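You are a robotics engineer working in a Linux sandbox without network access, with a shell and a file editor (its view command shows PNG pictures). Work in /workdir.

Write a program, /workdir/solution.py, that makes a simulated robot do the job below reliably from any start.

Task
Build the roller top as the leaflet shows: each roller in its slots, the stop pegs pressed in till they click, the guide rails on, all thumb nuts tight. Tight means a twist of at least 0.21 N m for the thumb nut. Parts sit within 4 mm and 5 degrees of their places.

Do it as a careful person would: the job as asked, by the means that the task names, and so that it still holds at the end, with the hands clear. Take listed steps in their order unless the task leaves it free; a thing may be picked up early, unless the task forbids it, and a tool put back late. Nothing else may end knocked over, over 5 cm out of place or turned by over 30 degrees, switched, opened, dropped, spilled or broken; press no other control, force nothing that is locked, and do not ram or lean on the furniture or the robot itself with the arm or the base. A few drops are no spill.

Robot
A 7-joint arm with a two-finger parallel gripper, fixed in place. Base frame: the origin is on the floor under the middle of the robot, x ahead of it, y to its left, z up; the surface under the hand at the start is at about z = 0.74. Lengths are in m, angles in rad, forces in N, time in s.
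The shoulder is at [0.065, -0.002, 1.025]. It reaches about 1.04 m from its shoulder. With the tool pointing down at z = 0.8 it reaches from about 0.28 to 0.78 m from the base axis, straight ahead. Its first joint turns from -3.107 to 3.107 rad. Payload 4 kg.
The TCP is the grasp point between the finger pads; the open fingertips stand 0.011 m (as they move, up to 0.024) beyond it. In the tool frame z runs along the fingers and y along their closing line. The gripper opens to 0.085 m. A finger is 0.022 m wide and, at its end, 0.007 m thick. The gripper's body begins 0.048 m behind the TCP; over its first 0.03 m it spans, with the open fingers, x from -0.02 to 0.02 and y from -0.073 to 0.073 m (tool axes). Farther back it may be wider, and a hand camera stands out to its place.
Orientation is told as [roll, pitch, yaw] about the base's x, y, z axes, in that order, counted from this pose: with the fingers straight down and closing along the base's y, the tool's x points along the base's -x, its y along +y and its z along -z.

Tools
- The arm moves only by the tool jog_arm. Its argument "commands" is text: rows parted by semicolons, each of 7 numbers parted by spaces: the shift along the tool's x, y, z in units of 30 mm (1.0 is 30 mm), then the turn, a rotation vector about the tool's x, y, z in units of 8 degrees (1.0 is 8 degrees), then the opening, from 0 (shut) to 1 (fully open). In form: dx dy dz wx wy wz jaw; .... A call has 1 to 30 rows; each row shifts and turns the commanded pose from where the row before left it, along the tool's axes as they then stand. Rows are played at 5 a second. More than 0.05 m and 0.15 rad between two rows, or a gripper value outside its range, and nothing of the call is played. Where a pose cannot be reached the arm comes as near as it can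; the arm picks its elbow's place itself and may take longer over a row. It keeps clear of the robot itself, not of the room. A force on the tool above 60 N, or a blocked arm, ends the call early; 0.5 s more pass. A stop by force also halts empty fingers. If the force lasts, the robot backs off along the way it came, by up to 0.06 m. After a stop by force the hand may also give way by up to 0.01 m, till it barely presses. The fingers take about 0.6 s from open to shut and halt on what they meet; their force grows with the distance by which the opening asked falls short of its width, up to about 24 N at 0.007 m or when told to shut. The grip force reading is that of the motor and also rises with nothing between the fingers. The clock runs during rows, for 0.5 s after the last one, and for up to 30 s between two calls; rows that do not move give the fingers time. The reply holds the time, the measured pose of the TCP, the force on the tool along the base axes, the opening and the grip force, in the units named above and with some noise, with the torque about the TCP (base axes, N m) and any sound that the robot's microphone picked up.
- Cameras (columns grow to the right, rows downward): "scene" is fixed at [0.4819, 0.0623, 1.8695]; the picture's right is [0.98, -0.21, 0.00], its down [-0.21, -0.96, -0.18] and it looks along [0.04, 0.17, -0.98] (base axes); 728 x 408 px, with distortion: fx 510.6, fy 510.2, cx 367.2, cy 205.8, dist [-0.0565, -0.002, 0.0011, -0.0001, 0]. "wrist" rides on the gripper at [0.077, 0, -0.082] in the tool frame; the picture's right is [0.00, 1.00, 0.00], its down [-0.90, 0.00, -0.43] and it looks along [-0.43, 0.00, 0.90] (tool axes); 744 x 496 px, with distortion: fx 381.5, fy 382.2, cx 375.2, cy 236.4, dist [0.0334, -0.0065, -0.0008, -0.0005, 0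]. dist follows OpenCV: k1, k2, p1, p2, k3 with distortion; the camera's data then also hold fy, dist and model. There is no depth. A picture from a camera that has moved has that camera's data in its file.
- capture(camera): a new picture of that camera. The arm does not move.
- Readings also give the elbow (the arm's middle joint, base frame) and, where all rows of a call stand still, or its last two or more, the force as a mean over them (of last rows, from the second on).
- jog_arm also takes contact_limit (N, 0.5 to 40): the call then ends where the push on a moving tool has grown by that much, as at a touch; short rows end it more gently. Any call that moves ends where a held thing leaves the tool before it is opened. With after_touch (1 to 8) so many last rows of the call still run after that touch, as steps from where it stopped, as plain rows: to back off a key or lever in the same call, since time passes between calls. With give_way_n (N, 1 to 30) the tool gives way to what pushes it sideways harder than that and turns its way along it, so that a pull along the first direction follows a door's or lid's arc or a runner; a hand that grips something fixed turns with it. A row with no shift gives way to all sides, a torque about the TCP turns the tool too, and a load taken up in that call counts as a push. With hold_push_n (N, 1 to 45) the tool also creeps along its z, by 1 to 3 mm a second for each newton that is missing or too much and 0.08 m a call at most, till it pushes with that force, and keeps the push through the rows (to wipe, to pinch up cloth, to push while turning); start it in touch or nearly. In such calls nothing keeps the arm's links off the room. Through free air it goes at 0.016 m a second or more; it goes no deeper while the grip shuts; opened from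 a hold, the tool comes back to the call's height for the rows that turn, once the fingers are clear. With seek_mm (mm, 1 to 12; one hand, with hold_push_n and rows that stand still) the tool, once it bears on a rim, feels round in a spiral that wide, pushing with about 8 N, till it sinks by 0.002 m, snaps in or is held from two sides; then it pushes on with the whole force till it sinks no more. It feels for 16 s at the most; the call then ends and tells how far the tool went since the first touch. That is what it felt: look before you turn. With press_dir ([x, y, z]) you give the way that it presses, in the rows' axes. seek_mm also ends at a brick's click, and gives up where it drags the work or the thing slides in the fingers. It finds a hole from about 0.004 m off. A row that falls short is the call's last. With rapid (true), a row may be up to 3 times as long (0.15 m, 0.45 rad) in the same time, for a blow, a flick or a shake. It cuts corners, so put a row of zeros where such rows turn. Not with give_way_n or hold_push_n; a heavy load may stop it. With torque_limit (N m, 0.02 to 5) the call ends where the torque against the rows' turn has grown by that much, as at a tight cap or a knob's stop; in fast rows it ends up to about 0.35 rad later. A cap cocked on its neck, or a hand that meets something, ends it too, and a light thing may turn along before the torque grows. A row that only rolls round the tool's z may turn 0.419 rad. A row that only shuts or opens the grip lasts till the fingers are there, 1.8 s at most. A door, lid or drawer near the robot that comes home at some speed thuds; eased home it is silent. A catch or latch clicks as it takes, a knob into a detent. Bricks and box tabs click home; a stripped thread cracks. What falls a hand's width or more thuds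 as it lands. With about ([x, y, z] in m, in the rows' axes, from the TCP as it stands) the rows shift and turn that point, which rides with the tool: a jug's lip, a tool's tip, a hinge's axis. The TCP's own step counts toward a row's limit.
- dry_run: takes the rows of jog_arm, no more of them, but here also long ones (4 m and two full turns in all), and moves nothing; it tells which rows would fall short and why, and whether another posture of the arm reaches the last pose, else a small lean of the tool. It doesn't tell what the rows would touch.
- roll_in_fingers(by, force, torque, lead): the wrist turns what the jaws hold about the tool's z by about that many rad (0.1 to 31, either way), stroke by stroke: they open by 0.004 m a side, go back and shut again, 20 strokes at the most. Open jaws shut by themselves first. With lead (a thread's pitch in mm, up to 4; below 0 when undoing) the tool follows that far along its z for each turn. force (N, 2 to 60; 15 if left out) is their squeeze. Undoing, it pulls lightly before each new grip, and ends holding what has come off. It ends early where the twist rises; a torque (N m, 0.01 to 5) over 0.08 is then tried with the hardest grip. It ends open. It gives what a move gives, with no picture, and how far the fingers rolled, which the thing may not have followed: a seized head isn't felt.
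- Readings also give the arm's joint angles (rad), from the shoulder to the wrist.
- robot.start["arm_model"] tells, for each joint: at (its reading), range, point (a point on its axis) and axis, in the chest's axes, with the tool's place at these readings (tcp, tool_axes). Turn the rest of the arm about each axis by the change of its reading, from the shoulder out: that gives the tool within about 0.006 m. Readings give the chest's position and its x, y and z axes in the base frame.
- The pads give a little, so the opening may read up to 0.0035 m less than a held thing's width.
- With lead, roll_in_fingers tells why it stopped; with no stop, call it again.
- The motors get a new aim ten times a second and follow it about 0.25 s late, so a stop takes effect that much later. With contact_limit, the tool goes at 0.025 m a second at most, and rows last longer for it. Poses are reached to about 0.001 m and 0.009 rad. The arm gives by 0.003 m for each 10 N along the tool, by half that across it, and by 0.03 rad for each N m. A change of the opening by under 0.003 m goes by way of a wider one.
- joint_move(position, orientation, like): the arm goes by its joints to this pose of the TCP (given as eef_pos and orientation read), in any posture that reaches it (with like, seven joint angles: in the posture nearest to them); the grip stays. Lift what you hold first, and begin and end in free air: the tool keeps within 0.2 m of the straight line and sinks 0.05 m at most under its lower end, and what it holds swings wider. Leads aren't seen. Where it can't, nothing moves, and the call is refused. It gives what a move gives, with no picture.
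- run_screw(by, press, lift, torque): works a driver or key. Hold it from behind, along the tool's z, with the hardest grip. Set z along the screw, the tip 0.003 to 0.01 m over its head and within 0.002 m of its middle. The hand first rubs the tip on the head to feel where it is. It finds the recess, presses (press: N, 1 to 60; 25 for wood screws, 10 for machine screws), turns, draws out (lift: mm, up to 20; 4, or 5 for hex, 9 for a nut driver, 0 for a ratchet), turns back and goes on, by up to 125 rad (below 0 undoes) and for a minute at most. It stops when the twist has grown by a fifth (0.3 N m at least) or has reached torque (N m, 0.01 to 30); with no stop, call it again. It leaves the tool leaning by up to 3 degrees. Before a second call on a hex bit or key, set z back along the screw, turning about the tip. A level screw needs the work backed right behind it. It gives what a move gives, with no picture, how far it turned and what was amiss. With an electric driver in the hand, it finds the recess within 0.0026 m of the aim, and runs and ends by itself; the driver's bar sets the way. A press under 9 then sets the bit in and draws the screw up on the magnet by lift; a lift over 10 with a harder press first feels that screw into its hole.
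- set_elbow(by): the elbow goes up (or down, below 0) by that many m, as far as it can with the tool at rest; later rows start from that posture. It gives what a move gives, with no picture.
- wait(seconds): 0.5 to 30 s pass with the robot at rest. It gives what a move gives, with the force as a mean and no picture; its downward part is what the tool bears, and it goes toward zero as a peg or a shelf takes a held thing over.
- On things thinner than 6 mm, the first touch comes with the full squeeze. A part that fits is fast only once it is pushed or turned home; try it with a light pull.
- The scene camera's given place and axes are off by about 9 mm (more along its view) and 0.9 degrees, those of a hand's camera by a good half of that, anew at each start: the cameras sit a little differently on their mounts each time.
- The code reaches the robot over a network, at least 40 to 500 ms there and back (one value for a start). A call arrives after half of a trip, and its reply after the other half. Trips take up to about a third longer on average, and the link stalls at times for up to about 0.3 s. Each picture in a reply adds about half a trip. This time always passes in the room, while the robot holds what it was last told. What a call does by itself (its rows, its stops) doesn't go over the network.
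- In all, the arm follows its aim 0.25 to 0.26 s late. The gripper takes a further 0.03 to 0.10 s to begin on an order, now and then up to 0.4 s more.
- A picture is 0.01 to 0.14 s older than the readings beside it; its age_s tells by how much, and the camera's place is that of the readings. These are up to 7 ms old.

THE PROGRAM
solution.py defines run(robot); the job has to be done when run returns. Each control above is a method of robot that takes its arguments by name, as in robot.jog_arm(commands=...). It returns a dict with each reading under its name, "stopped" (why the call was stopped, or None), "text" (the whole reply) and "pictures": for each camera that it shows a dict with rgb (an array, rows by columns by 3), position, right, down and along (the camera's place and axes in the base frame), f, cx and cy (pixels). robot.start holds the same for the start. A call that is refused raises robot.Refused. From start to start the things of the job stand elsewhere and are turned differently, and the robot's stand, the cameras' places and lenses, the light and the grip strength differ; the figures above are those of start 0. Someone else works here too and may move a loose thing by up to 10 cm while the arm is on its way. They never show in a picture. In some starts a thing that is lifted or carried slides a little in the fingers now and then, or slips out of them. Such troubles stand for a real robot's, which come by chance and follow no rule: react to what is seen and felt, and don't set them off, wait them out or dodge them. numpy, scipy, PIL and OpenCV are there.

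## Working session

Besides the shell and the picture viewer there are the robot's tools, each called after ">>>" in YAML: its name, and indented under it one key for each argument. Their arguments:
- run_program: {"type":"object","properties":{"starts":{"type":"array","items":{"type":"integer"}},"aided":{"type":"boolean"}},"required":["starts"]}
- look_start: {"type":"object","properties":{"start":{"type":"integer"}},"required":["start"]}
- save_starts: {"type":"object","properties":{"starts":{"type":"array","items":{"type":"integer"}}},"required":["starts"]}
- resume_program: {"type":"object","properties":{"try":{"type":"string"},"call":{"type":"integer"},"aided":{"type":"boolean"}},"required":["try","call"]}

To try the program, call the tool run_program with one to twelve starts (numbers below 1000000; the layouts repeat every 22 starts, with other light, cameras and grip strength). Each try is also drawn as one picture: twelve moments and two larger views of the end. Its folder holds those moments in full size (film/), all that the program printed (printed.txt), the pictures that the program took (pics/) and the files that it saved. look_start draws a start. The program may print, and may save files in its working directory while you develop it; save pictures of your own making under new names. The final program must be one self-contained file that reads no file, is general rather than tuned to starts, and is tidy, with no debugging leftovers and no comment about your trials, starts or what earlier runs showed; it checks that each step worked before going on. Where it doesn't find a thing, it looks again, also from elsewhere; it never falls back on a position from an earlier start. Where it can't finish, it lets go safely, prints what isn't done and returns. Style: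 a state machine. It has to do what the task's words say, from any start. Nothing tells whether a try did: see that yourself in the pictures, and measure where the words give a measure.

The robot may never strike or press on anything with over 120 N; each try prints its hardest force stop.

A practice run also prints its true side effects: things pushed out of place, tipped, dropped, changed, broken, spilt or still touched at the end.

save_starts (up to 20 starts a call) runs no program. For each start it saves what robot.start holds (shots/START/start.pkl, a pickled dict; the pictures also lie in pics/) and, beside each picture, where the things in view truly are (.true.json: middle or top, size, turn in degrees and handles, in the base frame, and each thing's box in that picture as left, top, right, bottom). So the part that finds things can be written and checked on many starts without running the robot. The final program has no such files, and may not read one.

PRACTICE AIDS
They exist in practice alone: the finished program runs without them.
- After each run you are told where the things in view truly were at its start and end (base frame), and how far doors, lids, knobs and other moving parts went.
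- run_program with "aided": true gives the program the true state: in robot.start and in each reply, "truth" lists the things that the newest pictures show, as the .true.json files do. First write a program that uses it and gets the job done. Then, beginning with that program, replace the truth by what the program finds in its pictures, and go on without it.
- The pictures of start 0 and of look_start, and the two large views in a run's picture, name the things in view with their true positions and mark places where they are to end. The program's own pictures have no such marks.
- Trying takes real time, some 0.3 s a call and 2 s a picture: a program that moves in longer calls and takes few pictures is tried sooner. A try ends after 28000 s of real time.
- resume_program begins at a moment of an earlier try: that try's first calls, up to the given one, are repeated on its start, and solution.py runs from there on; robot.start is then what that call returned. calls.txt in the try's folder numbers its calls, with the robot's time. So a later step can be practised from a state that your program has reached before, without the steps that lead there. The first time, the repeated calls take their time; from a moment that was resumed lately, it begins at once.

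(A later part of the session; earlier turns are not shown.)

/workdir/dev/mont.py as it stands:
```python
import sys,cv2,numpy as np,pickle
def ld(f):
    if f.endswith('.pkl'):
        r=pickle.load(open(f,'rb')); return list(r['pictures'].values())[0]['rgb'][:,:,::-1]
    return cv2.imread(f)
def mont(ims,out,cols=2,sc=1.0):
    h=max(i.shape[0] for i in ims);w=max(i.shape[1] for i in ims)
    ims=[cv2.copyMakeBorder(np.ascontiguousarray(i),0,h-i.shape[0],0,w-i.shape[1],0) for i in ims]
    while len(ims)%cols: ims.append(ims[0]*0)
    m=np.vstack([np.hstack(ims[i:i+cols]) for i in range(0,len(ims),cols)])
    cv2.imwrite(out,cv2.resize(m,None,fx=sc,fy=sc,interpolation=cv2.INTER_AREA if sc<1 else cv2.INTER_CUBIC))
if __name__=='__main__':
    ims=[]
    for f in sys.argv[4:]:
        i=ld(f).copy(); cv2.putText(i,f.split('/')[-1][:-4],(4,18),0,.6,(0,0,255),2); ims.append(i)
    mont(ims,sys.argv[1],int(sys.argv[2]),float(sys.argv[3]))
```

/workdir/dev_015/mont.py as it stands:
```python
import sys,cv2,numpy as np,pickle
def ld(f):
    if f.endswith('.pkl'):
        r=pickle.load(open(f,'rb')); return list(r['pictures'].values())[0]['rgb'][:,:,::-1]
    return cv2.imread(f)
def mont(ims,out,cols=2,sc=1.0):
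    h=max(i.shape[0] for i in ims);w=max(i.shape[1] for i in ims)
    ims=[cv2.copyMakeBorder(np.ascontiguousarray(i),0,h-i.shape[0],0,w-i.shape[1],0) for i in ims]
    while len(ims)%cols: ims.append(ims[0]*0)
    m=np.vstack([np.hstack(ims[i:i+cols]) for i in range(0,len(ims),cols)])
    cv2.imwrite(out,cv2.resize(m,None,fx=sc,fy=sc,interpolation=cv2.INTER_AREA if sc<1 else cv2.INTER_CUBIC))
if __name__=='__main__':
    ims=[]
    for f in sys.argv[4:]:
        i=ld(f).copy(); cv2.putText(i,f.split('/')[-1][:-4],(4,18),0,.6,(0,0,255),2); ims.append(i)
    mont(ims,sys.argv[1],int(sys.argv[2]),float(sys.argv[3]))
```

```bash
cd /workdir && cat dev/p4_plan.py; cat dev/build.py; cat dev/dbg.py; cat dev/lg.sh
```

```text
# ---------------------------------------------------------------------------------- planning

RAIL_GRIP_OFFSET = 0.056    # brings a hole of the held rail into the picture
HEADINGS = np.linspace(0, 2 * np.pi, 24, endpoint=False)


@dataclass(eq=False)
class Seat:
    name: str
    kind: Kind
    local: np.ndarray           # where its part belongs, on the frame
    filled: bool = False
    fast: bool = False


def make_seats():
    seats = [Seat(f"slot {k + 1}", BRAKE if k in BRAKE_SLOTS else PLAIN,
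                  pose((x, 0, SLOT_FLOOR + ROLLER_PIN_R), turn(Z * np.pi / 2))) for k, x in enumerate(SLOT_X)]
    for side, s in (("left", 1), ("right", -1)):
        seats.append(Seat(f"the {side} hole", PEG, pose((HOLE_X, s * HOLE_Y, PEG_SEAT_Z))))
        seats.append(Seat(f"the {side} wall", RAIL, pose((0, s * STUD_Y, WALL_TOP + RAIL_R))))
        seats += [Seat(f"the {end} {side} stud", NUT, pose((x, s * STUD_Y, WALL_TOP + 2 * RAIL_R + NUT_HALF)))
                  for end, x in (("front", STUD_X), ("rear", -STUD_X))]
    return seats


def strain(tool):
    """How awkward it is for the arm to work at this pose and a little above it."""
    stretch, lean, bend = posture(tool)
    highest, twist = posture(shifted(tool, 0.035 * Z))[0], abs(polar(tool)[3])
    if stretch < NEAREST or max(stretch, highest) > REACH or twist > MOST_TWIST:
        return np.inf
    return 0.05 * twist + 0.6 * ramp(twist, 2.1, MOST_TWIST) + ramp(bend, 0.45, 0.0) + ramp(lean, 0.35, 0.1) + \
        0.2 * ramp(highest, REACH - 0.015, REACH)


def crowding(tool, opening, solids):
    """How near the hand comes to things."""
    points = carry(tool, hand_points(round(opening, 3)))
    gaps = np.array([solid.distance(points).min() for solid in solids] + [1.0])
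    return (1.5 * ramp(gaps, 0.010, 0.0) ** 2 + 800 * np.maximum(0.001 - gaps, 0)).sum()


def droop(axes, opening):
    """How far the lowest corner of a fingertip hangs under the middle between the tips."""
    return PAD_HALF * abs(axes[2, 0]) + (opening / 2 + 0.0075) * abs(axes[2, 1])


def lowered(point, axes, floor):
    """The pose with the tool's axis through the point and the middle between the fingertips at floor."""
    return pose(point + ((floor - point[2]) / axes[2, 2] - TIP) * axes[:, 2], axes)


def grasps(part):
    """Yields the ways to take hold of a part: (cost, pose of the tool, opening on the way down)."""
    kind, place = part.kind, part.place
    middle, sides, rolls, offsets, rooms = place[:3, 3], (0, np.pi), [0], {0: 0}, (0.018, 0.010)
    if kind in ROLLERS:
        pitches, rolls = (-0.2, 0, 0.15, 0.3, 0.45, 0.6, 0.75), np.linspace(-0.24, 0.24, 7)
        offsets = {0: 0, -0.018: 0.4, -0.034: 1.2}
    elif kind is RAIL:
        pitches, rooms = (0, 0.1, 0.2, 0.3), (0.018, 0.010, 0.006)
        offsets = {RAIL_GRIP_OFFSET: 0, 0.07: 0.8, 0.03: 0.8, 0: 1.0}
    else:
        pitches, sides = (-0.2, 0, 0.1, 0.2, 0.3, 0.4, 0.5, 0.6), HEADINGS
        middle = middle + Z * (0.011 if kind is PEG else 0.0015)
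    for side, pitch, roll, along, room in itertools.product(sides, pitches, rolls, offsets, rooms):
        heading, opening = yaw_of(place) + side, kind.width + room
        axes = tool_axes(heading, pitch, roll)
        floor = place[2, 3] - kind.low + droop(axes, opening)
        cost = (1.5 if kind in ROLLERS else 3) * abs(pitch) + 14 * abs(roll) + offsets[along] + 40 * (0.018 - room)
        yield cost, lowered(middle + along * turn(Z * heading) @ X, axes, floor), opening


def in_hand(tool, part):
    """The part's pose in the tool frame, once the closing pads have squared it up."""
    held = inverse(tool) @ part.place
    if part.kind.long:
        x = unit(held[:3, 0] * (1, 0, 1))
        x *= np.sign(x[0])
    else:
        x = np.cross(-Y, unit(held[:3, 2] * (1, 0, 1)))
    return pose(held[:3, 3] * (1, 0, 1), np.c_[x, -Y, np.cross(x, -Y)])


def placings(kind, held, target, solids):
    """The poses of the tool that bring the held part onto the target, as (cost, pose)."""
    found = []
    for angle in (0, np.pi) if kind.long else HEADINGS:
        tool = target @ pose(axes=turn(Z * angle)) @ inverse(held)
        cost = strain(shifted(tool, Z * max(kind.entry - 0.02, 0)))
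        if cost < np.inf:
            found.append((cost + 0.3 * crowding(tool, kind.width + 0.003, solids), tool))
    return found


def nearest_placing(kind, options, tool):
    """The best of the placings, given that the part has to be swung there from the tool's pose."""
    twist = polar(tool)[3]
    weight = 0.5 if kind is RAIL else 0.1
    return min(((cost + weight * abs(polar(goal)[3] - twist), goal) for cost, goal in options),
               key=lambda option: option[0], default=(np.inf, None))


@dataclass
class Job:
    """One part on its way to one seat."""
    part: Part
    seat: Seat
    grasp: np.ndarray
    opening: float
    held: np.ndarray
    goal: np.ndarray
    cost: float
    misses: int = 0
    lifted: bool = False

    def aim_at(self, target):
        """Sets the goal so that the part, as it is held, comes onto the target."""
        angle = yaw_of(inverse(target) @ self.goal @ self.held)
        if self.part.kind.long:
            angle = np.pi * round(angle / np.pi)
        self.goal = target @ pose(axes=turn(Z * angle)) @ inverse(self.held)


def plan(part, seats, frame, near_part, near_seat, shunned):
    """The best grasp of a part and seat for it, far seats first, or None if the arm can reach none."""
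    ways = sorted(((cost + strain(tool), tool, opening) for cost, tool, opening in grasps(part)), key=lambda w: w[0])
    best, known = None, {}
    for cost, tool, opening in ways:
        bound = best.cost if best else 20.0
        if cost >= bound:
            break
        cost += crowding(tool, opening, near_part)
        cost += 3 * sum(np.linalg.norm(between(tool, other) * (1, 1, 1, 0.05, 0.05, 0.05)) < 0.012 for other in shunned)
        held = in_hand(tool, part)
        for seat in seats if cost < bound else ():
            key = (seat, (np.round(held * 500) + 0.0).tobytes())
            if key not in known:
                known[key] = placings(part.kind, held, frame @ seat.local, near_seat)
            more, goal = nearest_placing(part.kind, known[key], tool)
            more += REACH + 0.2 - radius_of(carry(frame, seat.local[:3, 3]))
            if cost + more < bound:
                best = Job(part, seat, tool, opening, held, goal, cost + more)
                bound = best.cost
    return best
import sys,re
src=''.join(open(f'/workdir/dev/{f}.py').read() for f in ('p1_head','p2_find','p3_arm','p4_plan','p5_job'))
if len(sys.argv)>1 and sys.argv[1]=='final':
    src=''.join(l for l in src.splitlines(True) if not l.rstrip().endswith('#D'))
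else:
    src+=open('/workdir/dev/dbg.py').read()
    for f in sys.argv[1:]: src+='\n'+open(f).read()
compile(src,'solution.py','exec')
open('/workdir/solution.py','w').write(src)
print(len(src.splitlines()),'lines')


# DEBUG
import pickle, time
_L = open('log.txt', 'w')
_NOW = [0.0]
def _f(x):
    if isinstance(x, (float, np.floating)): return '%.4g' % x if abs(x) < 1 else '%.2f' % x
    if isinstance(x, np.ndarray): return '[' + ' '.join(_f(v) for v in x.round(4).ravel()) + ']'
    if isinstance(x, (list, tuple)): return '(' + ' '.join(_f(v) for v in x) + ')'
    return str(x)
def log(*a):
    print('%6.1f' % _NOW[0], *[_f(x) for x in a], file=_L, flush=True)
def trace(arm, limits):
    r = arm.reply; _NOW[0] = r['time_s']
    log('      .', limits or '', np.array(r['eef_pos']), 'e', (between(arm.aim, arm.tool) * 1e3).round(1), 'F', arm.force.round(1), 'T', np.array(r['wrist_torque']), 'o', r['opening'], r['grasp_force'], r.get('heard', ''), (r['stopped'] or '')[:200])
_N = [0]
def keep(view, reply, builder):
    _N[0] += 1
    job = builder.job
    pickle.dump(dict(picture={k: v for k, v in view.picture.items() if k != 'rgb'}, png=cv2.imencode('.png', view.picture['rgb'][:, :, ::-1])[1], tool=view.tool, opening=view.opening,
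                     mount=builder.mount, tint=builder.tint, frame=builder.frame, truth=reply.get('truth'), held=job and job.held, kind=job and job.part.kind.name,
                     place=job and job.part.place, filled=[s.filled for s in builder.seats]), open('v%03d.pkl' % _N[0], 'wb'))
    log('picture', _N[0])
    _T[0] = reply.get('truth') or []
_T = [[]]
def near(kind, place):
    ts = [t for t in _T[0] if t['name'] == kind.name]
    if not ts: return ''
    t = min(ts, key=lambda t: np.linalg.norm(t['centre'] - place[:3, 3]))
    return 'true-est', ((t['centre'] - place[:3, 3]) * 1e3).round(1), t['yaw'], t.get('tilt')
#!/bin/bash
# lg.sh run t0 t1 [all]
awk -v a=$2 -v b=$3 -v all=$4 '$1>=a && $1<=b && (all!="" || $2!=".")' /workdir/runs/$1/log.txt | sed 's/; the commanded pose is now the measured one//; s/  */ /g' | cut -c1-190
```

```bash
cd /workdir && cat dev/p5_job.py
```

```text
# ------------------------------------------------------------------------- the state machine

CARRY_Z = TABLE_Z + 0.078       # nothing that is carried hangs lower
CLEAR_Z = TABLE_Z + 0.20
MOST_TROUBLES, MOST_MISSES = 10, 4      # in a row; with one part in the hand
PEG_PUSH, LIFT_PULL = 30, 8
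TIGHT = 0.27                    # N m, with a margin over the 0.21 that is asked
STROKE = 2.2
STUD_TURNS = 37                 # rad from a nut's first thread to the rail

# Overviews: azimuth from the frame, radius looked at, pitch of the tool, opening.
OVERVIEWS = ((0.7, 0.57, 0.38, 0.085), (0, 0.70, 0.6, 0.085), (0, 0.55, 0.35, 0.085), (-0.7, 0.57, 0.38, 0.085))
FURTHER_OVERVIEWS = ((-1.1, 0.42, 0.1, 0), (-0.3, 0.38, 0.05, 0), (0.3, 0.38, 0.05, 0), (1.1, 0.42, 0.1, 0),
                     (1.0, 0.72, 0.65, 0), (0.35, 0.72, 0.65, 0), (-0.35, 0.72, 0.65, 0), (-1.0, 0.72, 0.65, 0))
# Close views for the calibration: x on the frame, heading from its azimuth, pitch of the tool.
CLOSE_VIEWS = ((0.1, -1.2, 0.2), (-0.1, 0, 0), (0.1, 1.2, 0.2), (-0.1, 1.2, 0.5))
# Where to aim after a miss, along and across the seat.
RETRIES = 0.0015 * np.array([(0, 0), (0, 0), (1, 1), (-1, -1)])


class State(enum.Enum):
    FIND_FRAME = enum.auto()
    CALIBRATE = enum.auto()
    SURVEY = enum.auto()
    CHOOSE = enum.auto()
    PICK = enum.auto()
    ALIGN = enum.auto()
    PLACE = enum.auto()
    PRESS = enum.auto()
    SCREW = enum.auto()
    TIGHTEN = enum.auto()
    INSPECT = enum.auto()
    RECOVER = enum.auto()
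    PUT_BACK = enum.auto()
    FINISH = enum.auto()


def work_azimuth(picture):
    """The direction in which the scene camera sees the yellow rails."""
    view = View(picture, table_tint(picture))
    yellow, grid = from_above([view], "yellow", around(0, 0, TABLE_Z + RAIL_R), 0.8, 0.004)
    points = grid[(yellow > 0) & (np.linalg.norm(grid[..., :2] - SHOULDER[:2], axis=-1) < 0.8)]
    return azimuth_of(np.median(points, axis=0)) if len(points) > 40 else None


class Builder:
    """Each state is a method that does one step, checks it and returns the next state."""

    def __init__(self, robot):
        self.robot, self.arm = robot, Arm(robot)
        self.mount = inverse(self.arm.tool) @ camera_pose(robot.start["pictures"]["wrist"])
        self.calibrated, self.troubles, self.most_done = False, 0, 0
        self.tint = self.frame = self.clutter = self.job = None
        self.seats, self.parts = make_seats(), []
        self.doubted, self.shunned = [], []     # places that held no part; grasps that failed

    def run(self):
        state = State.FIND_FRAME
        while state is not State.FINISH:
            log('==', state.name, self.job and (self.job.part.kind.name, self.job.seat.name))  #D
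            try:
                state = getattr(self, state.name.lower())()
            except (Trouble, self.robot.Refused) as trouble:
                print(f"{state.name}: {trouble}")
                log('TROUBLE', trouble)  #D
                self.troubles += 1
                state = State.RECOVER if self.troubles <= MOST_TROUBLES + 3 else State.FINISH
        self.finish()

    # What is known

    def target(self, seat):
        return self.frame @ seat.local

    def fixtures(self, but=None):
        """The frame, what is built into it and the leaflet, as solids."""
        parts = [seat.kind.solid(self.target(seat)) for seat in self.seats if seat.filled and seat is not but]
        return frame_solids(self.frame) + parts + self.arm.keep_off

    def built(self):
        return [(seat.kind, seat.local) for seat in self.seats if seat.fast]

    def load(self):
        return [self.job.part.kind.solid(self.arm.tool @ self.job.held)] if self.holding() else []

    def open_seats(self):
        """The seats of the leaflet's next step that still want their part."""
        waiting = [seat for seat in self.seats if not seat.fast]
        kind = min((seat.kind for seat in waiting), key=BUILD_ORDER.index, default=None)
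        return [seat for seat in waiting if seat.kind is kind]

    def holding(self):
        return self.job is not None and self.arm.jaw == 0 and abs(self.arm.opening - self.job.part.kind.width) < 0.005

    def carry_height(self):
        return CARRY_Z + self.job.part.kind.half[2] + self.job.goal[2, 3] - self.target(self.job.seat)[2, 3]

    # Looking

    def look(self):
        reply = self.robot.capture(camera="wrist")
        picture = reply["pictures"]["wrist"]
        view = View(picture, table_tint(picture) if self.tint is None else self.tint,
                    self.arm.tool, self.mount, self.arm.opening, 4 if self.calibrated else 20)
        keep(view, reply, self)  #D
        return view

    def overview(self, azimuth, radius, pitch, opening):
        self.arm.travel(viewpoint(around(azimuth, radius, TABLE_Z), 0.48, azimuth, pitch), CLEAR_Z, opening)
        return self.look()

    def follow_frame(self, views):
        """Measures the frame anew near where it was. Tells whether it is still there."""
        frame = track_frame(views, self.frame, self.load(), self.built())
        self.frame = self.frame if frame is None else frame
        return frame is not None

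    def frame_lost(self):
        print("The roller frame is not where it was.")
        self.troubles += 1
        return State.FIND_FRAME if self.troubles <= MOST_TROUBLES else State.RECOVER

    def follow_part(self, first):
        """Measures the part that is to be picked anew, near where it was, and moves the grasp along."""
        view, part = self.look(), self.job.part
        play = (0.012, 0.008, 0.004, 0, 0, 0.06) if part.kind.long else (0.008, 0.008, 0.001, 0, 0, 0)
        result = fit([view], part.kind, part.place, play)
        if part.kind is RAIL and first:
            slid = slide_to_holes([view], result.place)
            result = Fit(part.place) if slid is None else fit([view], RAIL, slid, (0.004, 0.002, 0.002, 0, 0, 0.01))
        log('part', result.support, result.found, between(part.place, result.place) * 1e3, near(part.kind, result.place))  #D
        if result.support < 0.35 or result.found < 20:
            self.doubted.append(part.place)
            raise Trouble(f"the {part.kind.name} is not where it was")
        self.job.grasp = result.place @ inverse(part.place) @ self.job.grasp
        part.place = result.place

    def follow_held(self, view):
        """Measures how the part sits in the hand, in case it has slid."""
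        job, kind, axes = self.job, self.job.part.kind, view.tool[:3, :3]
        narrow = (0.003, 0.001, 0.001, 0.01, 0.02, 0.015)
        wide = (0.008, 0.002, 0.006, 0.02, 0.05, 0.03) if kind is NUT else (0.015, 0.002, 0.010, 0.02, 0.2, 0.03)
        guess = view.tool @ job.held
        holed = slide_to_holes([view], guess, 0.03) if kind is RAIL else None
        kept = fit([view], kind, guess, narrow, axes=axes, search=False)
        slid = fit([view], kind, guess if holed is None else holed, wide, axes=axes)
        best = slid if slid.found > 1.1 * kept.found + 4 else kept
        for f in (kept, slid):  #D
            log('held', f is best, f.support, f.found, between(job.held, inverse(view.tool) @ f.place) * 1e3, near(kind, f.place))  #D
        if best.found < 15:
            raise Trouble(f"the {kind.name} is not seen in the hand")
        job.held = inverse(view.tool) @ best.place

    # The states

    def find_frame(self):
        if self.frame is not None:
            guess = azimuth_of(self.frame[:3, 3])
        else:
            guess = work_azimuth(self.robot.start["pictures"]["scene"]) or azimuth_of(self.arm.tool[:3, 3])
        for offset in (0, 0.35, -0.35, -0.8, 0.8, 1.3, -1.3):
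            view = self.overview(guess + offset, 0.57, 0.38, self.arm.jaw if self.holding() else FULL_OPENING)
            frame = find_frame([view], around(guess + offset, 0.57, TABLE_Z), 0.45, self.load(), self.built())
            if frame is not None:
                self.frame = frame
                if self.calibrated:
                    return State.ALIGN if self.holding() else State.SURVEY
                self.tint = plate_tint(view, frame)
                return State.CALIBRATE
        raise Trouble("the roller frame is not to be seen")

    def calibrate(self):
        views, places = [], []
        azimuth = azimuth_of(self.frame[:3, 3])
        for x, heading, pitch in CLOSE_VIEWS:
            goal = viewpoint(carry(self.frame, (x, 0, 0.02)), 0.19, azimuth + heading, pitch)
            self.arm.travel(goal, TABLE_Z + 0.13, FULL_OPENING)
            view = self.look()
            result = max((fit([view], FRAME, guess, (0.014, 0.014, 0.01, 0.015, 0.015, 0.03))
                          for guess in [self.frame] + places[-2:]), key=lambda f: f.support)
            log('cal', result.support, result.found)  #D
            if result.support > 0.55:
                views.append(view)
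                places.append(result.place)
        if len(views) < 3:
            raise Trouble("the roller frame is not where it was")
        mount, frame = calibrate(views, places, self.mount)
        check = fit(views, FRAME, frame, np.zeros(6), search=False)
        log('calibrated', check.support, between(self.mount, mount) * 1e3, frame[:3, 3], yaw_of(frame))  #D
        if check.support < 0.6:
            raise Trouble("the pictures of the roller frame do not agree")
        self.mount, self.frame, self.calibrated = mount, on_table(frame), True
        return State.SURVEY

    def survey(self):
        azimuth = azimuth_of(self.frame[:3, 3])
        order = OVERVIEWS if azimuth_of(self.arm.tool[:3, 3]) > azimuth else OVERVIEWS[::-1]
        views = [self.overview(azimuth + offset, *rest) for offset, *rest in order]
        if not self.follow_frame(views):
            return self.frame_lost()
        self.arm.keep_off = find_leaflet(views, self.frame)
        wanted = {kind: sum(seat.kind is kind and not seat.filled for seat in self.seats) for kind in BUILD_ORDER}
        found = {kind: [] for kind in BUILD_ORDER}

        def unsure(kind):
            return sum(part.merit > SURE for part in found[kind]) < wanted[kind]

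        for offset, *rest in FURTHER_OVERVIEWS + ((None,),):
            for kind in BUILD_ORDER:
                if unsure(kind):
                    found[kind] = find_parts(views, kind, wanted[kind], self.frame, self.fixtures(), self.doubted)
            log('found', [len(found[kind]) for kind in BUILD_ORDER], list(wanted.values()), len(self.arm.keep_off))  #D
            if offset is None or not any(map(unsure, BUILD_ORDER)):
                break
            views.append(self.overview(azimuth + offset, *rest))
        self.parts, self.clutter = sum(found.values(), []), Clutter(views, self.frame[:3, 3])
        return State.CHOOSE

    def choose(self):
        seats = self.open_seats()
        if not seats:
            return State.FINISH
        kind, fixed = seats[0].kind, self.fixtures()
        parts = sorted((part for part in self.parts if part.kind is kind), key=lambda p: -radius_of(p.place[:3, 3]))
        if kind is RAIL:    # a rail that is built on next to the waiting one would be in the hand's way
            seats = [max(seats, key=lambda seat: sum(apart(self.target(seat), part.place) for part in parts))]
        jobs = []
        for part in parts:
            others = [solid for solid in fixed + [other.solid for other in self.parts if other is not part]
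                      if solid.distance(part.place[:3, 3]) < 0.2]
            jobs.append(plan(part, seats, self.frame, others + [self.clutter] * (kind not in ROLLERS), fixed,
                             self.shunned))
            if jobs[-1] and (kind is not RAIL and jobs[-1].cost < 7):
                break
        self.job = min(filter(None, jobs), key=lambda job: job.cost, default=None)
        if self.job is None:
            raise Trouble(f"no {kind.name} is found within reach")
        log('job', kind.name, self.job.seat.name, self.job.cost, polar(self.job.grasp), self.job.opening, polar(self.job.goal))  #D
        return State.PICK

    def pick(self):
        arm, job, kind = self.arm, self.job, self.job.part.kind
        to_hole = max(RAIL_GRIP_OFFSET + job.held[0, 3], 0) * (kind is RAIL)
        arm.travel(job.grasp @ pose((to_hole, 0, -0.08)), CARRY_Z + 0.035, job.opening)
        self.follow_part(first=True)
        arm.move(job.grasp @ pose(-0.032 * Z), step=0.02, rest=2)
        self.follow_part(first=False)
        hover = job.grasp @ pose(-0.032 * Z)
        if np.linalg.norm(between(arm.aim, hover) * (1, 1, 1, 0.1, 0.1, 0.1)) > 0.0005:
            arm.settle(hover)
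        if arm.feel(job.grasp[:3, 3] - arm.aim[:3, 3], 6) and (inverse(job.grasp) @ arm.tool)[2, 3] < -0.002:
            self.shunned.append(job.grasp)
            raise Trouble(f"the fingers met something on their way to the {kind.name}")
        job.held = in_hand(arm.tool, job.part)
        arm.grip(0)
        if not self.holding():
            self.shunned.append(job.grasp)
            raise Trouble(f"the fingers did not close on the {kind.name}")
        self.parts.remove(job.part)
        job.lifted = True
        arm.burden = carry(job.held, skin(-np.array(kind.half), kind.half, 0.03))
        if arm.feel(0.035 * Z, LIFT_PULL):
            raise Trouble(f"the {kind.name} could not be lifted")
        return State.ALIGN

    def align(self):
        arm, job, kind = self.arm, self.job, self.job.part.kind
        job.aim_at(self.target(job.seat))
        aside = 0 if kind.long else -0.04 * unit(job.goal[:3, 0] * (1, 1, 0))
        if kind is RAIL:
            aside = 0.5 * (self.frame - self.target(job.seat))[:3, 3] * (1, 1, 0)
        height = self.carry_height()
        arm.travel(within_reach(shifted(job.goal, aside + Z * (height - job.goal[2, 3]))), height)
        view = self.look()
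        self.follow_held(view)
        if not self.follow_frame([view]):
            return self.frame_lost()
        job.aim_at(self.target(job.seat))
        return State.PLACE

    def gap(self):
        """How high the held part is over its seat, where the fingers hold it."""
        held = self.job.held
        gripped = X * (-held[:3, 3] @ held[:3, 0]) * self.job.part.kind.long
        return carry(self.arm.tool @ held, gripped)[2] - self.target(self.job.seat)[2, 3]

    def place(self):
        arm, job, kind = self.arm, self.job, self.job.part.kind
        goal = shifted(job.goal, self.target(job.seat)[:3, :2] @ RETRIES[job.misses])
        arm.settle(within_reach(shifted(goal, Z * (self.carry_height() - goal[2, 3]))),
                   shifted(goal, Z * (kind.entry + 0.015)), shifted(goal, Z * (kind.entry + 0.004)))
        touched = arm.feel(-Z * (kind.entry + 0.012), 3.5, 0.003)
        log('gap', touched, self.gap() * 1e3)  #D
        if not (touched and self.work_home()):
            raise Trouble(f"the {kind.name} did not go into {job.seat.name}")
        if kind is PEG:
            return State.PRESS
        self.let_go()
        job.seat.filled = True
        return State.SCREW if kind is NUT else self.seat_done()

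    def is_home(self):
        """Tells whether the held part is down in its seat. A nut shows it by not giving way sideways."""
        arm, job, kind = self.arm, self.job, self.job.part.kind
        off = carry(inverse(self.target(job.seat)) @ arm.tool @ job.held, STUD_X * (kind is RAIL) * np.array([X, -X]))
        if not self.holding() or self.gap() > kind.home or np.abs(off[:, 1]).max() > 0.006:
            return False
        if kind is not NUT:
            return True
        start = arm.tool
        arm.move(shifted(start, 0.001 * Z), rest=0)
        arm.feel(0.0045 * start[:3, 1], 5, 0.002)
        on_stud = apart(start, arm.tool) < 0.0022
        log('on stud', on_stud, between(start, arm.tool) * 1e3)  #D
        arm.move(start, rest=0)
        return on_stud

    def work_home(self):
        """Works a part that bears on a rim down: in a spiral, and a rail also by swinging its far end."""
        arm, kind = self.arm, self.job.part.kind
        for _ in range({PEG: 1, RAIL: 3, NUT: 1}.get(kind, 0)):
            if self.is_home():
                return True
            before = self.gap()
            if kind is not RAIL or before > 0.008:
                arm.bear_down([arm.aim] * 2, 5, seek_mm=3)
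                log('sought', self.gap() * 1e3, arm.stopped, arm.reply.get('the tool went since the first touch'))  #D
            if kind is RAIL and not self.is_home():
                holes = carry(arm.tool @ self.job.held, [STUD_X * X, -STUD_X * X])
                near = min(holes, key=lambda hole: np.linalg.norm(hole - arm.tool[:3, 3]))
                swing = 0.02 * np.sin(np.linspace(0, 2 * np.pi, 13))
                arm.bear_down([turned(arm.aim, angle * Z, near) for angle in swing], 6)
                log('swung', self.gap() * 1e3)  #D
            if self.gap() > before - 0.0015:
                break
        return self.is_home()

    def let_go(self):
        kind = self.job.part.kind
        self.arm.grip(kind.width + (0.005 if kind in ROLLERS else 0.014))
        self.arm.burden = self.arm.burden[:0]
        if kind is not NUT:
            self.back_off()

    def back_off(self):
        self.arm.move(self.arm.aim @ pose(-0.035 * Z), step=0.012, rest=0)

    def seat_done(self):
        kind = self.job.seat.kind
        self.job.seat.filled = self.job.seat.fast = True
        self.job = None
        done = sum(seat.fast for seat in self.seats)
        if done > self.most_done:
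            self.most_done, self.troubles = done, 0
        return State.CHOOSE if any(seat.kind is kind for seat in self.open_seats()) else State.INSPECT

    def press(self):
        arm = self.arm
        arm.heard = ""
        arm.feel(-Z * (self.gap() + 0.014), PEG_PUSH, 0.001)
        log('pressed', arm.heard, self.gap() * 1e3)  #D
        arm.move(arm.tool)
        if "snap" not in arm.heard:
            raise Trouble("the stop peg did not click")
        self.let_go()
        return self.seat_done()

    def over_nut(self, twist):
        """The hand round the nut, as upright as the arm can reach, and rolled about its own axis."""
        stud = self.target(self.job.seat)[:3, 3]
        for lean in np.arange(0, 0.26, 0.02):
            floor = stud[2] - NUT_HALF + 0.002 + 0.029 * np.sin(lean)
            tool = lowered(stud + 0.004 * Z, tool_axes(azimuth_of(stud), lean), floor)
            if posture(tool)[0] < REACH:
                break
        return tool @ pose(axes=turn(Z * -twist))

    def regrip(self, twist, jaw):
        """Opens, rolls back to that twist and shuts on the nut again."""
        arm, wide = self.arm, NUT.width + 0.010
        rows = [(arm.aim, wide)] * 2 + arm.rolling(polar(arm.tool)[3] - twist, wide, 0.41)
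        arm.run(rows + [(rows[-1][0], wide), (rows[-1][0], jaw)], 0)
        arm.aim = rows[-1][0]
        if abs(arm.opening - NUT.width) > 0.003:
            raise Trouble("the thumb nut is not on its stud")

    def screw(self):
        arm, done = self.arm, 0
        arm.settle(self.over_nut(polar(arm.tool)[3]))
        while done < STUD_TURNS + 12:
            self.regrip(STROKE, NUT.width - 0.004)
            free = arm.play(arm.rolling(2 * STROKE, arm.jaw, 0.41 if done < STUD_TURNS - 6 else 0.2), torque_limit=0.1)
            done += STROKE - polar(arm.tool)[3]
            log('stroke', done, free)  #D
            if not free and done > STUD_TURNS - 8:
                return State.TIGHTEN
        raise Trouble("the thumb nut does not run down its stud")

    def tighten(self):
        """Turns with the full grip till the twist is there, then on till the pads slip on the nut."""
        arm = self.arm
        for _ in range(8):
            self.regrip(0.6, 0)
            if arm.play(arm.rolling(1.2, 0, 0.1), torque_limit=TIGHT):
                continue
            self.regrip(0.6, 0)
            arm.play(arm.rolling(1.2, 0, 0.1), torque_limit=2.5 * TIGHT)
            log('TIGHT', arm.reply['wrist_torque'], arm.reply['grasp_force'], arm.stopped)  #D
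            if arm.stopped or arm.reply["wrist_torque"][2] > 0.1:
                arm.grip(NUT.width + 0.010)
                self.back_off()
                return self.seat_done()
        raise Trouble("the thumb nut does not come tight")

    def inspect(self):
        azimuth, views = azimuth_of(self.frame[:3, 3]), []
        for x in sorted((-0.09, 0.09), key=lambda x: apart(self.frame @ pose(x * X), self.arm.tool)):
            self.arm.travel(viewpoint(carry(self.frame, (x, 0, 0.03)), 0.25, azimuth, 0.3), CARRY_Z + 0.05, FULL_OPENING)
            views.append(self.look())
        if not self.follow_frame(views):
            return self.frame_lost()
        step = max((seat.kind for seat in self.seats if seat.filled), key=BUILD_ORDER.index)
        for seat in self.seats:
            if seat.kind is step and not self.sits(seat, views):
                seat.filled = seat.fast = False
                raise Trouble(f"the {step.name} does not sit in {seat.name}")
        return State.CHOOSE

    def sits(self, seat, views):
        """Tells whether the pictures show the seat's part in its place."""
        kind, target = seat.kind, self.target(seat)
        result = fit(views, kind, target, (0.004, 0.003, 0.002, 0, 0.02, 0.03 * kind.long), self.fixtures(but=seat))
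        log('seat', seat.name, result.support, result.found, result.seen, between(target, result.place) * 1e3)  #D
        return result.support > 0.52 and result.found >= 20 and np.linalg.norm(between(target, result.place)[:3]) < 0.0045

    def recover(self):
        arm, job, given_up = self.arm, self.job, self.troubles > MOST_TROUBLES
        arm.aim = arm.tool
        if self.holding():
            job.misses += 1
            if not arm.feel(Z * np.clip(self.carry_height() - arm.aim[2, 3], 0.005, 0.04), LIFT_PULL):
                return State.PUT_BACK if given_up or job.misses >= MOST_MISSES else State.ALIGN
        if arm.jaw < arm.opening - 0.002:
            arm.grip(arm.opening + 0.010)
        arm.burden, self.job = arm.burden[:0], None
        self.back_off()
        if given_up:
            return State.FINISH
        return State.SURVEY if self.calibrated else State.FIND_FRAME

    def put_back(self):
        """Sets the held part down where it came from."""
        arm, job = self.arm, self.job
        goal = job.grasp @ in_hand(job.grasp, job.part) @ inverse(job.held)
        arm.travel(shifted(goal, 0.025 * Z), self.carry_height())
        if not arm.feel(-0.035 * Z, 3, 0.003):
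            raise Trouble(f"the {job.part.kind.name} found no rest")
        arm.grip(job.opening)
        self.parts.append(job.part)
        self.job = None
        arm.burden = arm.burden[:0]
        self.back_off()
        return State.CHOOSE if self.troubles <= MOST_TROUBLES else State.FINISH

    def finish(self):
        arm = self.arm
        try:
            if self.holding():
                arm.feel(Z * (TABLE_Z - arm.tool[2, 3]), 3)
                arm.grip(self.job.opening)
            arm.move(within_reach(shifted(arm.aim, Z * max(CLEAR_Z - arm.aim[2, 3], 0))))
        except (Trouble, self.robot.Refused) as trouble:
            print(f"FINISH: {trouble}")
        undone = [f"the {seat.kind.name} for {seat.name}" for seat in self.seats if not seat.fast]
        print("Not done: " + ", ".join(undone) if undone else "The roller top is built.")


def run(robot):
    Builder(robot).run()
```

```bash
cd /workdir && cat dev/tl.py; cat dev/tv.py; ls runs | tail -30
```

```text
exec(open('/workdir/dev/tv.py').read().split("if __name__")[0])
import re
def pics(run,state,group=False):
    out=[];cur=None
    for l in open(rd(run)+'/log.txt'):
        m=re.search(r'== (\w+)',l)
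        if m:
            cur=m.group(1)
            if cur==state and group: out.append([])
        m=re.search(r'picture (\d+)',l)
        if m and cur==state: (out[-1] if group else out).append(int(m.group(1)))
    return out
def tframe(d):
    f=[t for t in d['truth'] if 'frame' in t['name']][0]; return pose((*f['centre'][:2],.74),turn(Z*np.radians(f['yaw'])))
def runs(pat): return [r.split('/')[-1] for r in sorted(glob.glob('/workdir/runs/'+pat))]
import sys,pickle,time,glob; sys.path.insert(0,'/workdir/dev')
for _f in ('p1_head','p2_find','p3_arm','p4_plan','p5_job'): exec(open(f'/workdir/dev/{_f}.py').read())
from mont import mont
np.set_printoptions(precision=2,suppress=True,linewidth=200)
def log(*a): pass
K={k.name:k for k in BUILD_ORDER}
def rd(run): return glob.glob(f'/workdir/runs/{run}*')[0] if '_start' not in run else f'/workdir/runs/{run}'
def lv(run,n):
    d=pickle.load(open(f'{rd(run)}/v{n:03d}.pkl','rb')); p=dict(d['picture'],rgb=cv2.imdecode(d['png'],1)[:,:,::-1])
    return View(p,d['tint'],d['tool'],d['mount'],d['opening']),d
COL={'red':(0,0,255),'blue':(255,0,0),'yellow':(0,220,255),'grey':(255,255,255),'dark':(255,0,255),'wood':(0,90,150),'table':(60,110,60)}
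def classes(v):
    im=sum(v.colour(k)[...,None]*np.array(c) for k,c in COL.items())*v.open[...,None]
    return np.uint8(np.clip(im,0,255))
def draw(v,kind,place,solids=(),zoom=3,half=None,base=None):
    im=np.ascontiguousarray(v.picture['rgb'][:,:,::-1] if base is None else base)
    im=cv2.resize(im,None,fx=zoom,fy=zoom,interpolation=cv2.INTER_CUBIC)
    p=profiles(v,kind,place,solids,2.5)
    if p is not None:
        o,ok=p.peaks()
        for q,a,b in zip(v.project(p.points),o,ok):
            cv2.circle(im,tuple(np.int32((q+.5)*zoom)),2,(0,255,0) if b and abs(a)<1.1 else (0,255,255) if b else (0,0,255),-1)
    if half:
        c=np.int32(v.project(place[:3,3])*zoom); h=half*zoom; im=cv2.copyMakeBorder(im,h,h,h,h,0)[c[1]:c[1]+2*h,c[0]:c[0]+2*h]
    return im
def bgr(v): return np.ascontiguousarray(v.picture['rgb'][:,:,::-1])
def tplace(d,kind,near):
    t=min([t for t in d['truth'] if t['name']==kind.name],key=lambda t:np.linalg.norm(t['centre']-near[:3,3]))
    return pose(t['centre'],turn(Z*np.radians(t['yaw']+90*(kind in ROLLERS))))
if __name__=='__main__':
    ims=[]
    for a in sys.argv[3:]:
        run,ns=a.split(':')
        for n in ns.split(','):
            v,d=lv(run,int(n.rstrip('c'))); im=classes(v) if n.endswith('c') else bgr(v); cv2.putText(im,n,(4,24),0,.8,(0,0,255),2); ims.append(im)
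    mont(ims,'/workdir/dev/v/a.png',int(sys.argv[1]),float(sys.argv[2]))
014_start0
014_start1
014_start2
014_start22
014_start45
014_start7
015_start122
015_start123
015_start124
015_start125
015_start126
015_start127
015_start128
015_start129
015_start130
015_start131
015_start132
015_start133
017_start122
017_start133
017_start134
017_start135
017_start136
017_start137
017_start138
017_start139
017_start140
017_start141
017_start142
017_start143
```

```bash
cd /workdir && grep -n "TROUBLE\|== \(CHOOSE\|SURVEY\)" runs/017_start137/log.txt | head -80; cat runs/017_start137/printed.txt
```

```text
22:  30.9 == SURVEY None
73:  81.9 == CHOOSE None
100: 117.2 == CHOOSE None
133: 152.1 == CHOOSE None
158: 185.3 == CHOOSE None
184: 215.0 == CHOOSE None
209: 244.8 == CHOOSE None
233: 271.0 == CHOOSE None
271: 309.1 == CHOOSE None
300: 349.9 == CHOOSE None
337: 391.9 == CHOOSE None
348: 406.3 TROUBLE the fingers met something on their way to the guide rail
351: 407.7 == SURVEY None
392: 459.5 == CHOOSE None
403: 475.4 TROUBLE the fingers met something on their way to the guide rail
406: 476.9 == SURVEY None
448: 531.5 == CHOOSE None
459: 546.3 TROUBLE the fingers met something on their way to the guide rail
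462: 547.7 == SURVEY None
504: 601.9 == CHOOSE None
515: 618.1 TROUBLE the fingers met something on their way to the guide rail
518: 619.6 == SURVEY None
560: 670.8 == CHOOSE None
571: 687.2 TROUBLE the fingers met something on their way to the guide rail
574: 688.6 == SURVEY None
616: 745.6 == CHOOSE None
644: 785.6 == CHOOSE None
659: 805.8 TROUBLE the arm was stopped: stopped in row 7: the held thing left the tool; the commanded pose is now the measured one
662: 807.3 == SURVEY None
701: 861.1 == CHOOSE None
734: 901.1 == CHOOSE None
801:1062.7 == CHOOSE None
874:1219.0 == CHOOSE None
940:1359.1 == CHOOSE None
1022:1524.4 == CHOOSE None
PICK: the fingers met something on their way to the guide rail
PICK: the fingers met something on their way to the guide rail
PICK: the fingers met something on their way to the guide rail
PICK: the fingers met something on their way to the guide rail
PICK: the fingers met something on their way to the guide rail
ALIGN: the arm was stopped: stopped in row 7: the held thing left the tool; the commanded pose is now the measured one
The roller top is built.
```

```bash
cd /workdir && for s in 133 138 140 141 143 142; do echo "--- $s"; grep "TROUBLE" runs/017_start$s/log.txt | cut -c1-150; done
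```

```text
--- 133
 543.2 TROUBLE the thumb nut is not where it was
1077.3 TROUBLE no thumb nut is found within reach
1100.1 TROUBLE no thumb nut is found within reach
1128.3 TROUBLE no thumb nut is found within reach
1156.6 TROUBLE no thumb nut is found within reach
1184.0 TROUBLE no thumb nut is found within reach
1210.2 TROUBLE no thumb nut is found within reach
1237.9 TROUBLE no thumb nut is found within reach
1284.2 TROUBLE the thumb nut is not where it was
--- 138
 190.0 TROUBLE the plain roller did not go into slot 2
 947.9 TROUBLE the thumb nut is not where it was
--- 140
 110.3 TROUBLE the brake roller did not go into slot 7
--- 141
 281.1 TROUBLE the plain roller did not go into slot 5
--- 143
 145.2 TROUBLE the plain roller did not go into slot 2
--- 142
  27.1 TROUBLE the roller frame is not where it was
  53.7 TROUBLE the roller frame is not where it was
  76.8 TROUBLE the roller frame is not where it was
```

```bash
cd /workdir && dev/lg.sh 017_start137 391 408 all; echo; dev/lg.sh 017_start137 459 477 all;  echo; dev/lg.sh 017_start137 670 690 all; echo; dev/lg.sh 017_start137 745 808 all
```

```text
 391.9 . [0.4947 0.3113 0.9151] e [0.3 -0.7 -1.20 -1.70 -0.9 4.70] F [0 -0 0.2] T [-0.02 0 0] o 0.0852 0.1 
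 391.9 picture 45
 391.9 frame (0.8663 0.8685 0.868) 1575 [-0.1587 -0.6236 0 -0 -0 0.9582]
 391.9 seat the left hole 1.00 70 0.5833 [-0.1235 0.487 0.5158 -6.28 -5.46 -0]
 391.9 seat the right hole 1.00 60 1.00 [0.1121 0.2472 -0.616 -1.80 -1.57 0]
 391.9 == CHOOSE None
 391.9 job guide rail the left wall 5.09 [0.094 0.3836 0.7695 -0.8801 -0 -0] 0.026 [0.4033 0.6485 0.8027 -1.26 -0 0]
 391.9 == PICK (guide rail the left wall)
 399.3 . [0.4417 0.0359 0.8506] e [-0.2 -0.1 1.10 -2.10 0.7 0.6] F [0 0.2 0.3] T [-0.02 0.03 0.04] o 0.0265 0 
 399.3 picture 46
 399.3 part 0.95 152 [-0.8745 0.8187 -0.6275 -0 -0 -0.0104] (true-est [0.5 -0.4 -0.1] -45.00 0)
 402.0 . [0.4402 0.0372 0.8008] e [-0.9 0.4 -0 -2.10 0.7 0.6] F [0.2 0.2 -0.4] T [-0.02 0.01 -0.02] o 0.0265 0.1 
 402.0 picture 47
 402.0 part 0.8727 96 [0.2987 0.0468 -0.7043 -0 -0 -0.203] (true-est [0.2 -0.5 0.6] -45.00 0)
 404.0 . [0.4412 0.0369 0.8001] e [-0.2 0.1 -0 -2.10 0.7 0.8] F [0.1 -0.3 0.2] T [-0.02 0.01 -0.02] o 0.0265 0.1 
 406.3 . {'contact_limit': 6} [0.4421 0.0382 0.7776] e [0.7 1.40 9.50 -1.60 0.5 0.6] F [0.4 -1.10 0.5] T [0 -0.01 0.01] o 0.0265 0 stopped in row 7: the force on the tool changed by as much 
 406.3 TROUBLE the fingers met something on their way to the guide rail
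 406.3 == RECOVER (guide rail the left wall)
 407.7 . [0.4428 0.0371 0.8138] e [0.7 -1.20 1.20 0 0 0] F [0.9 0.2 0.1] T [-0.01 0 0.04] o 0.0265 0.1 
 407.7 == SURVEY None

 459.5 . [0.4174 0.3391 1.10] e [0.3 0.8 0.9 -0.8 -2.10 2.00] F [-0.3 0.2 0.1] T [-0.01 -0.01 0] o 0 27.70 
 459.5 picture 54
 459.5 cand thumb nut 0.9221 0.8508 268 [0.4147 0.2035 0.7461]
 459.5 cand thumb nut 0.7778 0.7372 230 [0.3411 0.2753 0.7462]
 459.5 cand thumb nut 0.7738 0.8986 124 [0.0559 0.471 0.7457]
 459.5 cand thumb nut 0.7044 0.8642 70 [0.3652 0.055 0.7474]
 459.5 found (0 0 0 2 4) (0 0 0 2 4) 1
 459.5 == CHOOSE None
 459.5 job guide rail the left wall 5.15 [0.3524 0.3255 0.7702 2.00 0.2 -0] 0.026 [0.5677 0.624 0.8044 1.72 0.2 0]
 459.5 == PICK (guide rail the left wall)
 468.4 . [0.3756 0.1023 0.8493] e [-0.4 0.4 0.5 -0.7 -0.7 -4.60] F [0.3 0.1 -0.2] T [0.04 -0.01 0.01] o 0.026 0.1 
 468.4 picture 55
 468.4 part 1.00 125 [-0.1761 0.5487 1.48 -0 0 1.99] (true-est [0.3 -0.4 -1.30] -45.00 0)
 471.1 . [0.3685 0.1078 0.8042] e [-1.30 -0.5 1.10 -0.7 2.10 3.80] F [0.1 0 -0.4] T [-0.01 0.02 -0.01] o 0.026 0.2 
 471.1 picture 56
 471.1 part 1.00 100 [-0.3889 0.0791 -0.2777 -0 0 1.24] (true-est [0.7 -0.5 -1.00] -45.00 0)
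 473.0 . [0.3701 0.1084 0.8021] e [0.7 0 -0.7 -0.7 2.10 2.60] F [-0.3 -1.10 0.5] T [0.02 0 -0.01] o 0.026 0.1 
 475.4 . {'contact_limit': 6} [0.3652 0.1131 0.7746] e [0.3 0.2 3.20 0.9 0.2 1.50] F [-0.4 -0.6 1.50] T [0.03 0 0.03] o 0.026 0 stopped in row 7: the force on the tool changed by as much as 
 475.4 TROUBLE the fingers met something on their way to the guide rail
 475.4 == RECOVER (guide rail the left wall)
 476.9 . [0.3695 0.1079 0.8098] e [-0.7 -0.3 0.9 -1.40 -1.40 -9.00] F [0.8 0.2 -0.2] T [0.02 -0.04 0] o 0.026 0.1 
 476.9 == SURVEY None

 670.8 . [0.4179 0.3392 1.10] e [0.8 0.9 -0.5 2.10 0.6 -4.70] F [-0.2 0.4 -0.1] T [0.02 0.02 0.02] o 0 28.90 
 670.8 picture 81
 670.8 cand thumb nut 0.9151 0.8239 262 [0.4146 0.2035 0.7458]
 670.8 cand thumb nut 0.7848 0.8741 125 [0.0575 0.4706 0.747]
 670.8 cand thumb nut 0.781 0.75 240 [0.3412 0.2753 0.7467]
 670.8 cand thumb nut 0.7125 0.7841 69 [0.3655 0.0553 0.7477]
 670.8 found (0 0 0 2 4) (0 0 0 2 4) 1
 670.8 == CHOOSE None
 670.8 job guide rail the left wall 5.39 [0.4589 0.3436 0.7698 1.89 0.3 -0] 0.034 [0.5638 0.6244 0.8049 1.72 0.3 0]
 670.8 == PICK (guide rail the left wall)
 680.0 . [0.382 0.1365 0.8473] e [-1.00 -0.6 0.3 2.80 2.80 -2.70] F [0.2 -0 -0.3] T [-0.03 0.02 -0.03] o 0.0341 0.1 
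 680.0 picture 82
 680.0 part 1.00 120 [0.1626 0.5396 2.47 -0 -0 -2.42] (true-est [0.3 -0.1 -1.40] -45.00 0)
 682.7 . [0.3752 0.1469 0.8023] e [0.2 0.8 -0.5 -0 -1.40 1.40] F [-0.1 0.2 -0.1] T [0 -0.03 -0.01] o 0.0341 0.1 
 682.7 picture 83
 682.7 part 1.00 96 [-0.2014 -0.0034 -1.17 -0 -0 0.0166] (true-est [0.5 -0.1 -0.2] -45.00 0)
 684.7 . [0.3752 0.147 0.8014] e [0.4 0.9 -0.3 -0 -1.40 1.40] F [0.2 0 0.1] T [-0.02 -0.01 0.02] o 0.0341 0.1 
 687.2 . {'contact_limit': 6} [0.3697 0.1522 0.7747] e [1.60 -0.6 3.60 -0 -1.00 1.10] F [-0.1 -0.7 0.2] T [-0.03 0.01 0.03] o 0.0341 0.9 stopped in row 7: the force on the tool changed by as
 687.2 TROUBLE the fingers met something on their way to the guide rail
 687.2 == RECOVER (guide rail the left wall)
 688.6 . [0.3776 0.1453 0.8088] e [0.7 0.4 0.7 1.30 -1.40 -0.6] F [0.1 0.5 0.3] T [0.01 0 0] o 0.0341 0.1 
 688.6 == SURVEY None

 745.6 . [0.4156 0.3378 1.10] e [-1.50 -0.5 2.10 2.90 4.20 1.50] F [-0.2 0.2 -0.1] T [-0.02 -0.03 -0.02] o 0 28.30 
 745.6 picture 90
 745.6 cand thumb nut 0.9131 0.8469 260 [0.4147 0.2034 0.7459]
 745.6 cand thumb nut 0.7877 0.8681 125 [0.057 0.4704 0.7464]
 745.6 cand thumb nut 0.7758 0.7358 234 [0.3412 0.2753 0.7463]
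 745.6 cand thumb nut 0.7273 0.8846 69 [0.3661 0.0552 0.7481]
 745.6 found (0 0 0 2 4) (0 0 0 2 4) 1
 745.6 == CHOOSE None
 745.6 job guide rail the left wall 4.77 [0.519 0.3376 0.7676 1.83 -0 -0] 0.022 [0.5974 0.6215 0.8027 1.69 0 0]
 745.6 == PICK (guide rail the left wall)
 754.7 . [0.3531 0.1673 0.8477] e [-0.1 -0.2 0.1 -1.40 4.30 -3.80] F [0.4 -0.3 -0] T [-0.03 -0.03 0.05] o 0.0219 0.1 
 754.7 picture 91
 754.7 part 1.00 160 [-0.2443 0.3643 0.8943 -0 -0 -2.21] (true-est [0.8 -0.1 0.2] -45.00 0)
 757.4 . [0.3538 0.1673 0.8008] e [0.8 -0.6 0.3 -1.40 4.30 -1.50] F [0.3 -0 -0.4] T [-0.03 -0.01 0.02] o 0.0219 0.1 
 757.4 picture 92
 757.4 part 1.00 108 [-0.0004 0.0248 0.6364 -0 -0 0.373] (true-est [0.8 -0.2 -0.4] -45.00 0)
 759.4 . [0.3539 0.1673 0.801] e [0.9 -0.6 -0.1 -1.40 4.30 -1.90] F [-0.4 0 -0.3] T [-0.01 0.01 0.01] o 0.0219 0 
 760.7 . [0.3538 0.1673 0.801] e [0.8 -0.6 -0.1 4.90 -7.80 -0.9] F [0.1 0.7 0.2] T [0.04 -0.02 -0.01] o 0.0219 0.1 
 763.0 . {'contact_limit': 6} [0.3536 0.1685 0.7688] e [0.6 0.6 -0.3 3.70 -5.90 -0.7] F [-0.5 -1.10 -0.8] T [-0.02 0.01 -0.02] o 0.0219 0.1 
 764.2 . [0.3533 0.1684 0.7687] e [0.3 0.5 -0.4 2.30 -4.40 -0.7] F [-0.2 -0.1 0.4] T [-0.13 -0.11 -0.08] o 0.0158 38.90 
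 766.7 . {'contact_limit': 8} [0.3548 0.1679 0.8043] e [1.80 -0 0.2 5.10 -4.50 -0.7] F [-0.3 0.4 0.5] T [0.02 0.06 0.01] o 0.0158 39.10 
 766.7 == ALIGN (guide rail the left wall)
 770.5 . [0.5462 0.3259 0.8471] e [-0.2 0.1 0.8 -1.10 -6.30 7.10] F [0.4 0.3 -0.7] T [0.04 0.07 -0.02] o 0.0158 38.50 
 770.5 picture 93
 770.5 held True 0.9677 60 [-0.1476 -0.0707 -0.0182 -0.0711 0.6644 0.0041] (true-est [0.4 -0.1 -0.1] -49.00 0)
 770.5 held False 0.9516 59 [-0.1603 -0.0697 -0.0533 -0.1249 0.4912 0.0107] (true-est [0.4 -0.1 -0.2] -49.00 0)
 770.5 frame (0.7706 0.7649 0.7674) 299 [-0.1066 0.3903 0 0 0 2.64]
 770.5 == PLACE (guide rail the left wall)
 774.2 . [0.574 0.3509 0.8328] e [0.6 0.8 -0.5 2.40 -3.30 2.40] F [-0.2 0.8 -0.6] T [0.02 0.06 -0.01] o 0.0158 38.20 
 776.7 . {'contact_limit': 3.5} [0.5748 0.3503 0.8164] e [1.20 -0 22.20 0.5 -1.00 0.8] F [-0.6 -0.3 0.8] T [0.06 0.05 -0.07] o 0.0158 38.90 stopped in row 8: the force on the tool changed by
 776.7 gap True 14.12
 782.6 . {'hold_push_n': 5, 'press_dir': [0.003, -0.002, 1.0], 'seek_mm': 3} [0.5729 0.351 0.8024] e [-1.90 0.7 -14.00 2.00 -2.30 3.00] F [-0.7 -0.8 2.70] T [0 0.02 -0.02] o 0.0158 39.00 sto
 782.6 sought 0.1212 stopped in row 2: it sank and bears again, or is held from two sides (-0.0018 0.0009 -0.014)
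 784.1 . [0.5729 0.351 0.8023] e [0 0 -0.1 -1.30 1.50 -0] F [0.3 -0 0.1] T [0 -0.02 0.02] o 0.0301 0 
 785.6 . [0.5724 0.3496 0.8386] e [-0.3 -1.40 1.20 0 0 0] F [-0.7 0.9 -0.1] T [-0.02 -0.03 0.01] o 0.0301 0 
 785.6 == CHOOSE None
 785.6 job guide rail the right wall 1.90 [0.0661 0.3912 0.7678 -0.8445 -0 -0] 0.034 [0.2921 0.518 0.8027 -1.15 -0 -0]
 785.6 == PICK (guide rail the right wall)
 792.8 . [0.45 0.0261 0.8479] e [-0.3 0.3 0.1 -0.7 -5.00 1.80] F [-0.4 0.2 -0.3] T [-0.01 0.05 -0.01] o 0.034 0.1 
 792.8 picture 94
 792.8 part 0.9563 153 [-0.0257 0.562 0.2508 -0 0 0.6647] (true-est [0.5 -0.5 0.6] -45.00 0)
 795.5 . [0.4496 0.0275 0.8009] e [-0.7 1.10 0.8 -0.7 -5.00 1.20] F [0.2 0.2 -0.2] T [0.03 -0.02 0.01] o 0.034 0 
 795.5 picture 95
 795.5 part 0.8818 97 [0.1319 -0.0778 -0.0544 -0 -0 -0.1442] (true-est [0.4 -0.5 0.7] -45.00 0)
 797.6 . [0.4507 0.0272 0.7998] e [0.2 0.9 -0.2 -0.7 -5.00 1.30] F [0 0 -0.6] T [0.01 -0.01 -0.04] o 0.034 0 
 799.8 . {'contact_limit': 6} [0.4497 0.0259 0.7662] e [-0.8 -0.4 -1.80 0.8 4.80 1.00] F [-0.1 -0.3 0.6] T [0.02 0 0] o 0.034 0 
 801.1 . [0.4499 0.0258 0.7666] e [-0.6 -0.5 -1.40 2.30 3.40 1.00] F [0.1 0.2 0.5] T [-0.05 -0.04 0.01] o 0.0161 38.40 
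 803.5 . {'contact_limit': 8} [0.4502 0.0274 0.802] e [-0.3 1.10 -1.00 1.60 2.70 3.00] F [-1.20 0.4 -1.30] T [-0.05 -0.06 0.03] o 0.0161 38.70 
 803.5 == ALIGN (guide rail the right wall)
 805.8 . [0.5052 0.0748 0.8444] e [-78.00 -98.40 -0.5 -0.6 2.20 53.80] F [-0.6 2.30 1.10] T [-0.13 -0.07 -0.05] o 0 30.00 stopped in row 7: the held thing left the tool
 805.8 TROUBLE the arm was stopped: stopped in row 7: the held thing left the tool
 805.8 == RECOVER (guide rail the right wall)
 807.3 . [0.5047 0.0726 0.8798] e [-0.6 -2.10 0.4 -2.90 -2.80 -2.00] F [0.8 0 0.1] T [-0.01 0 -0.03] o 0 30.00 
 807.3 == SURVEY None
```

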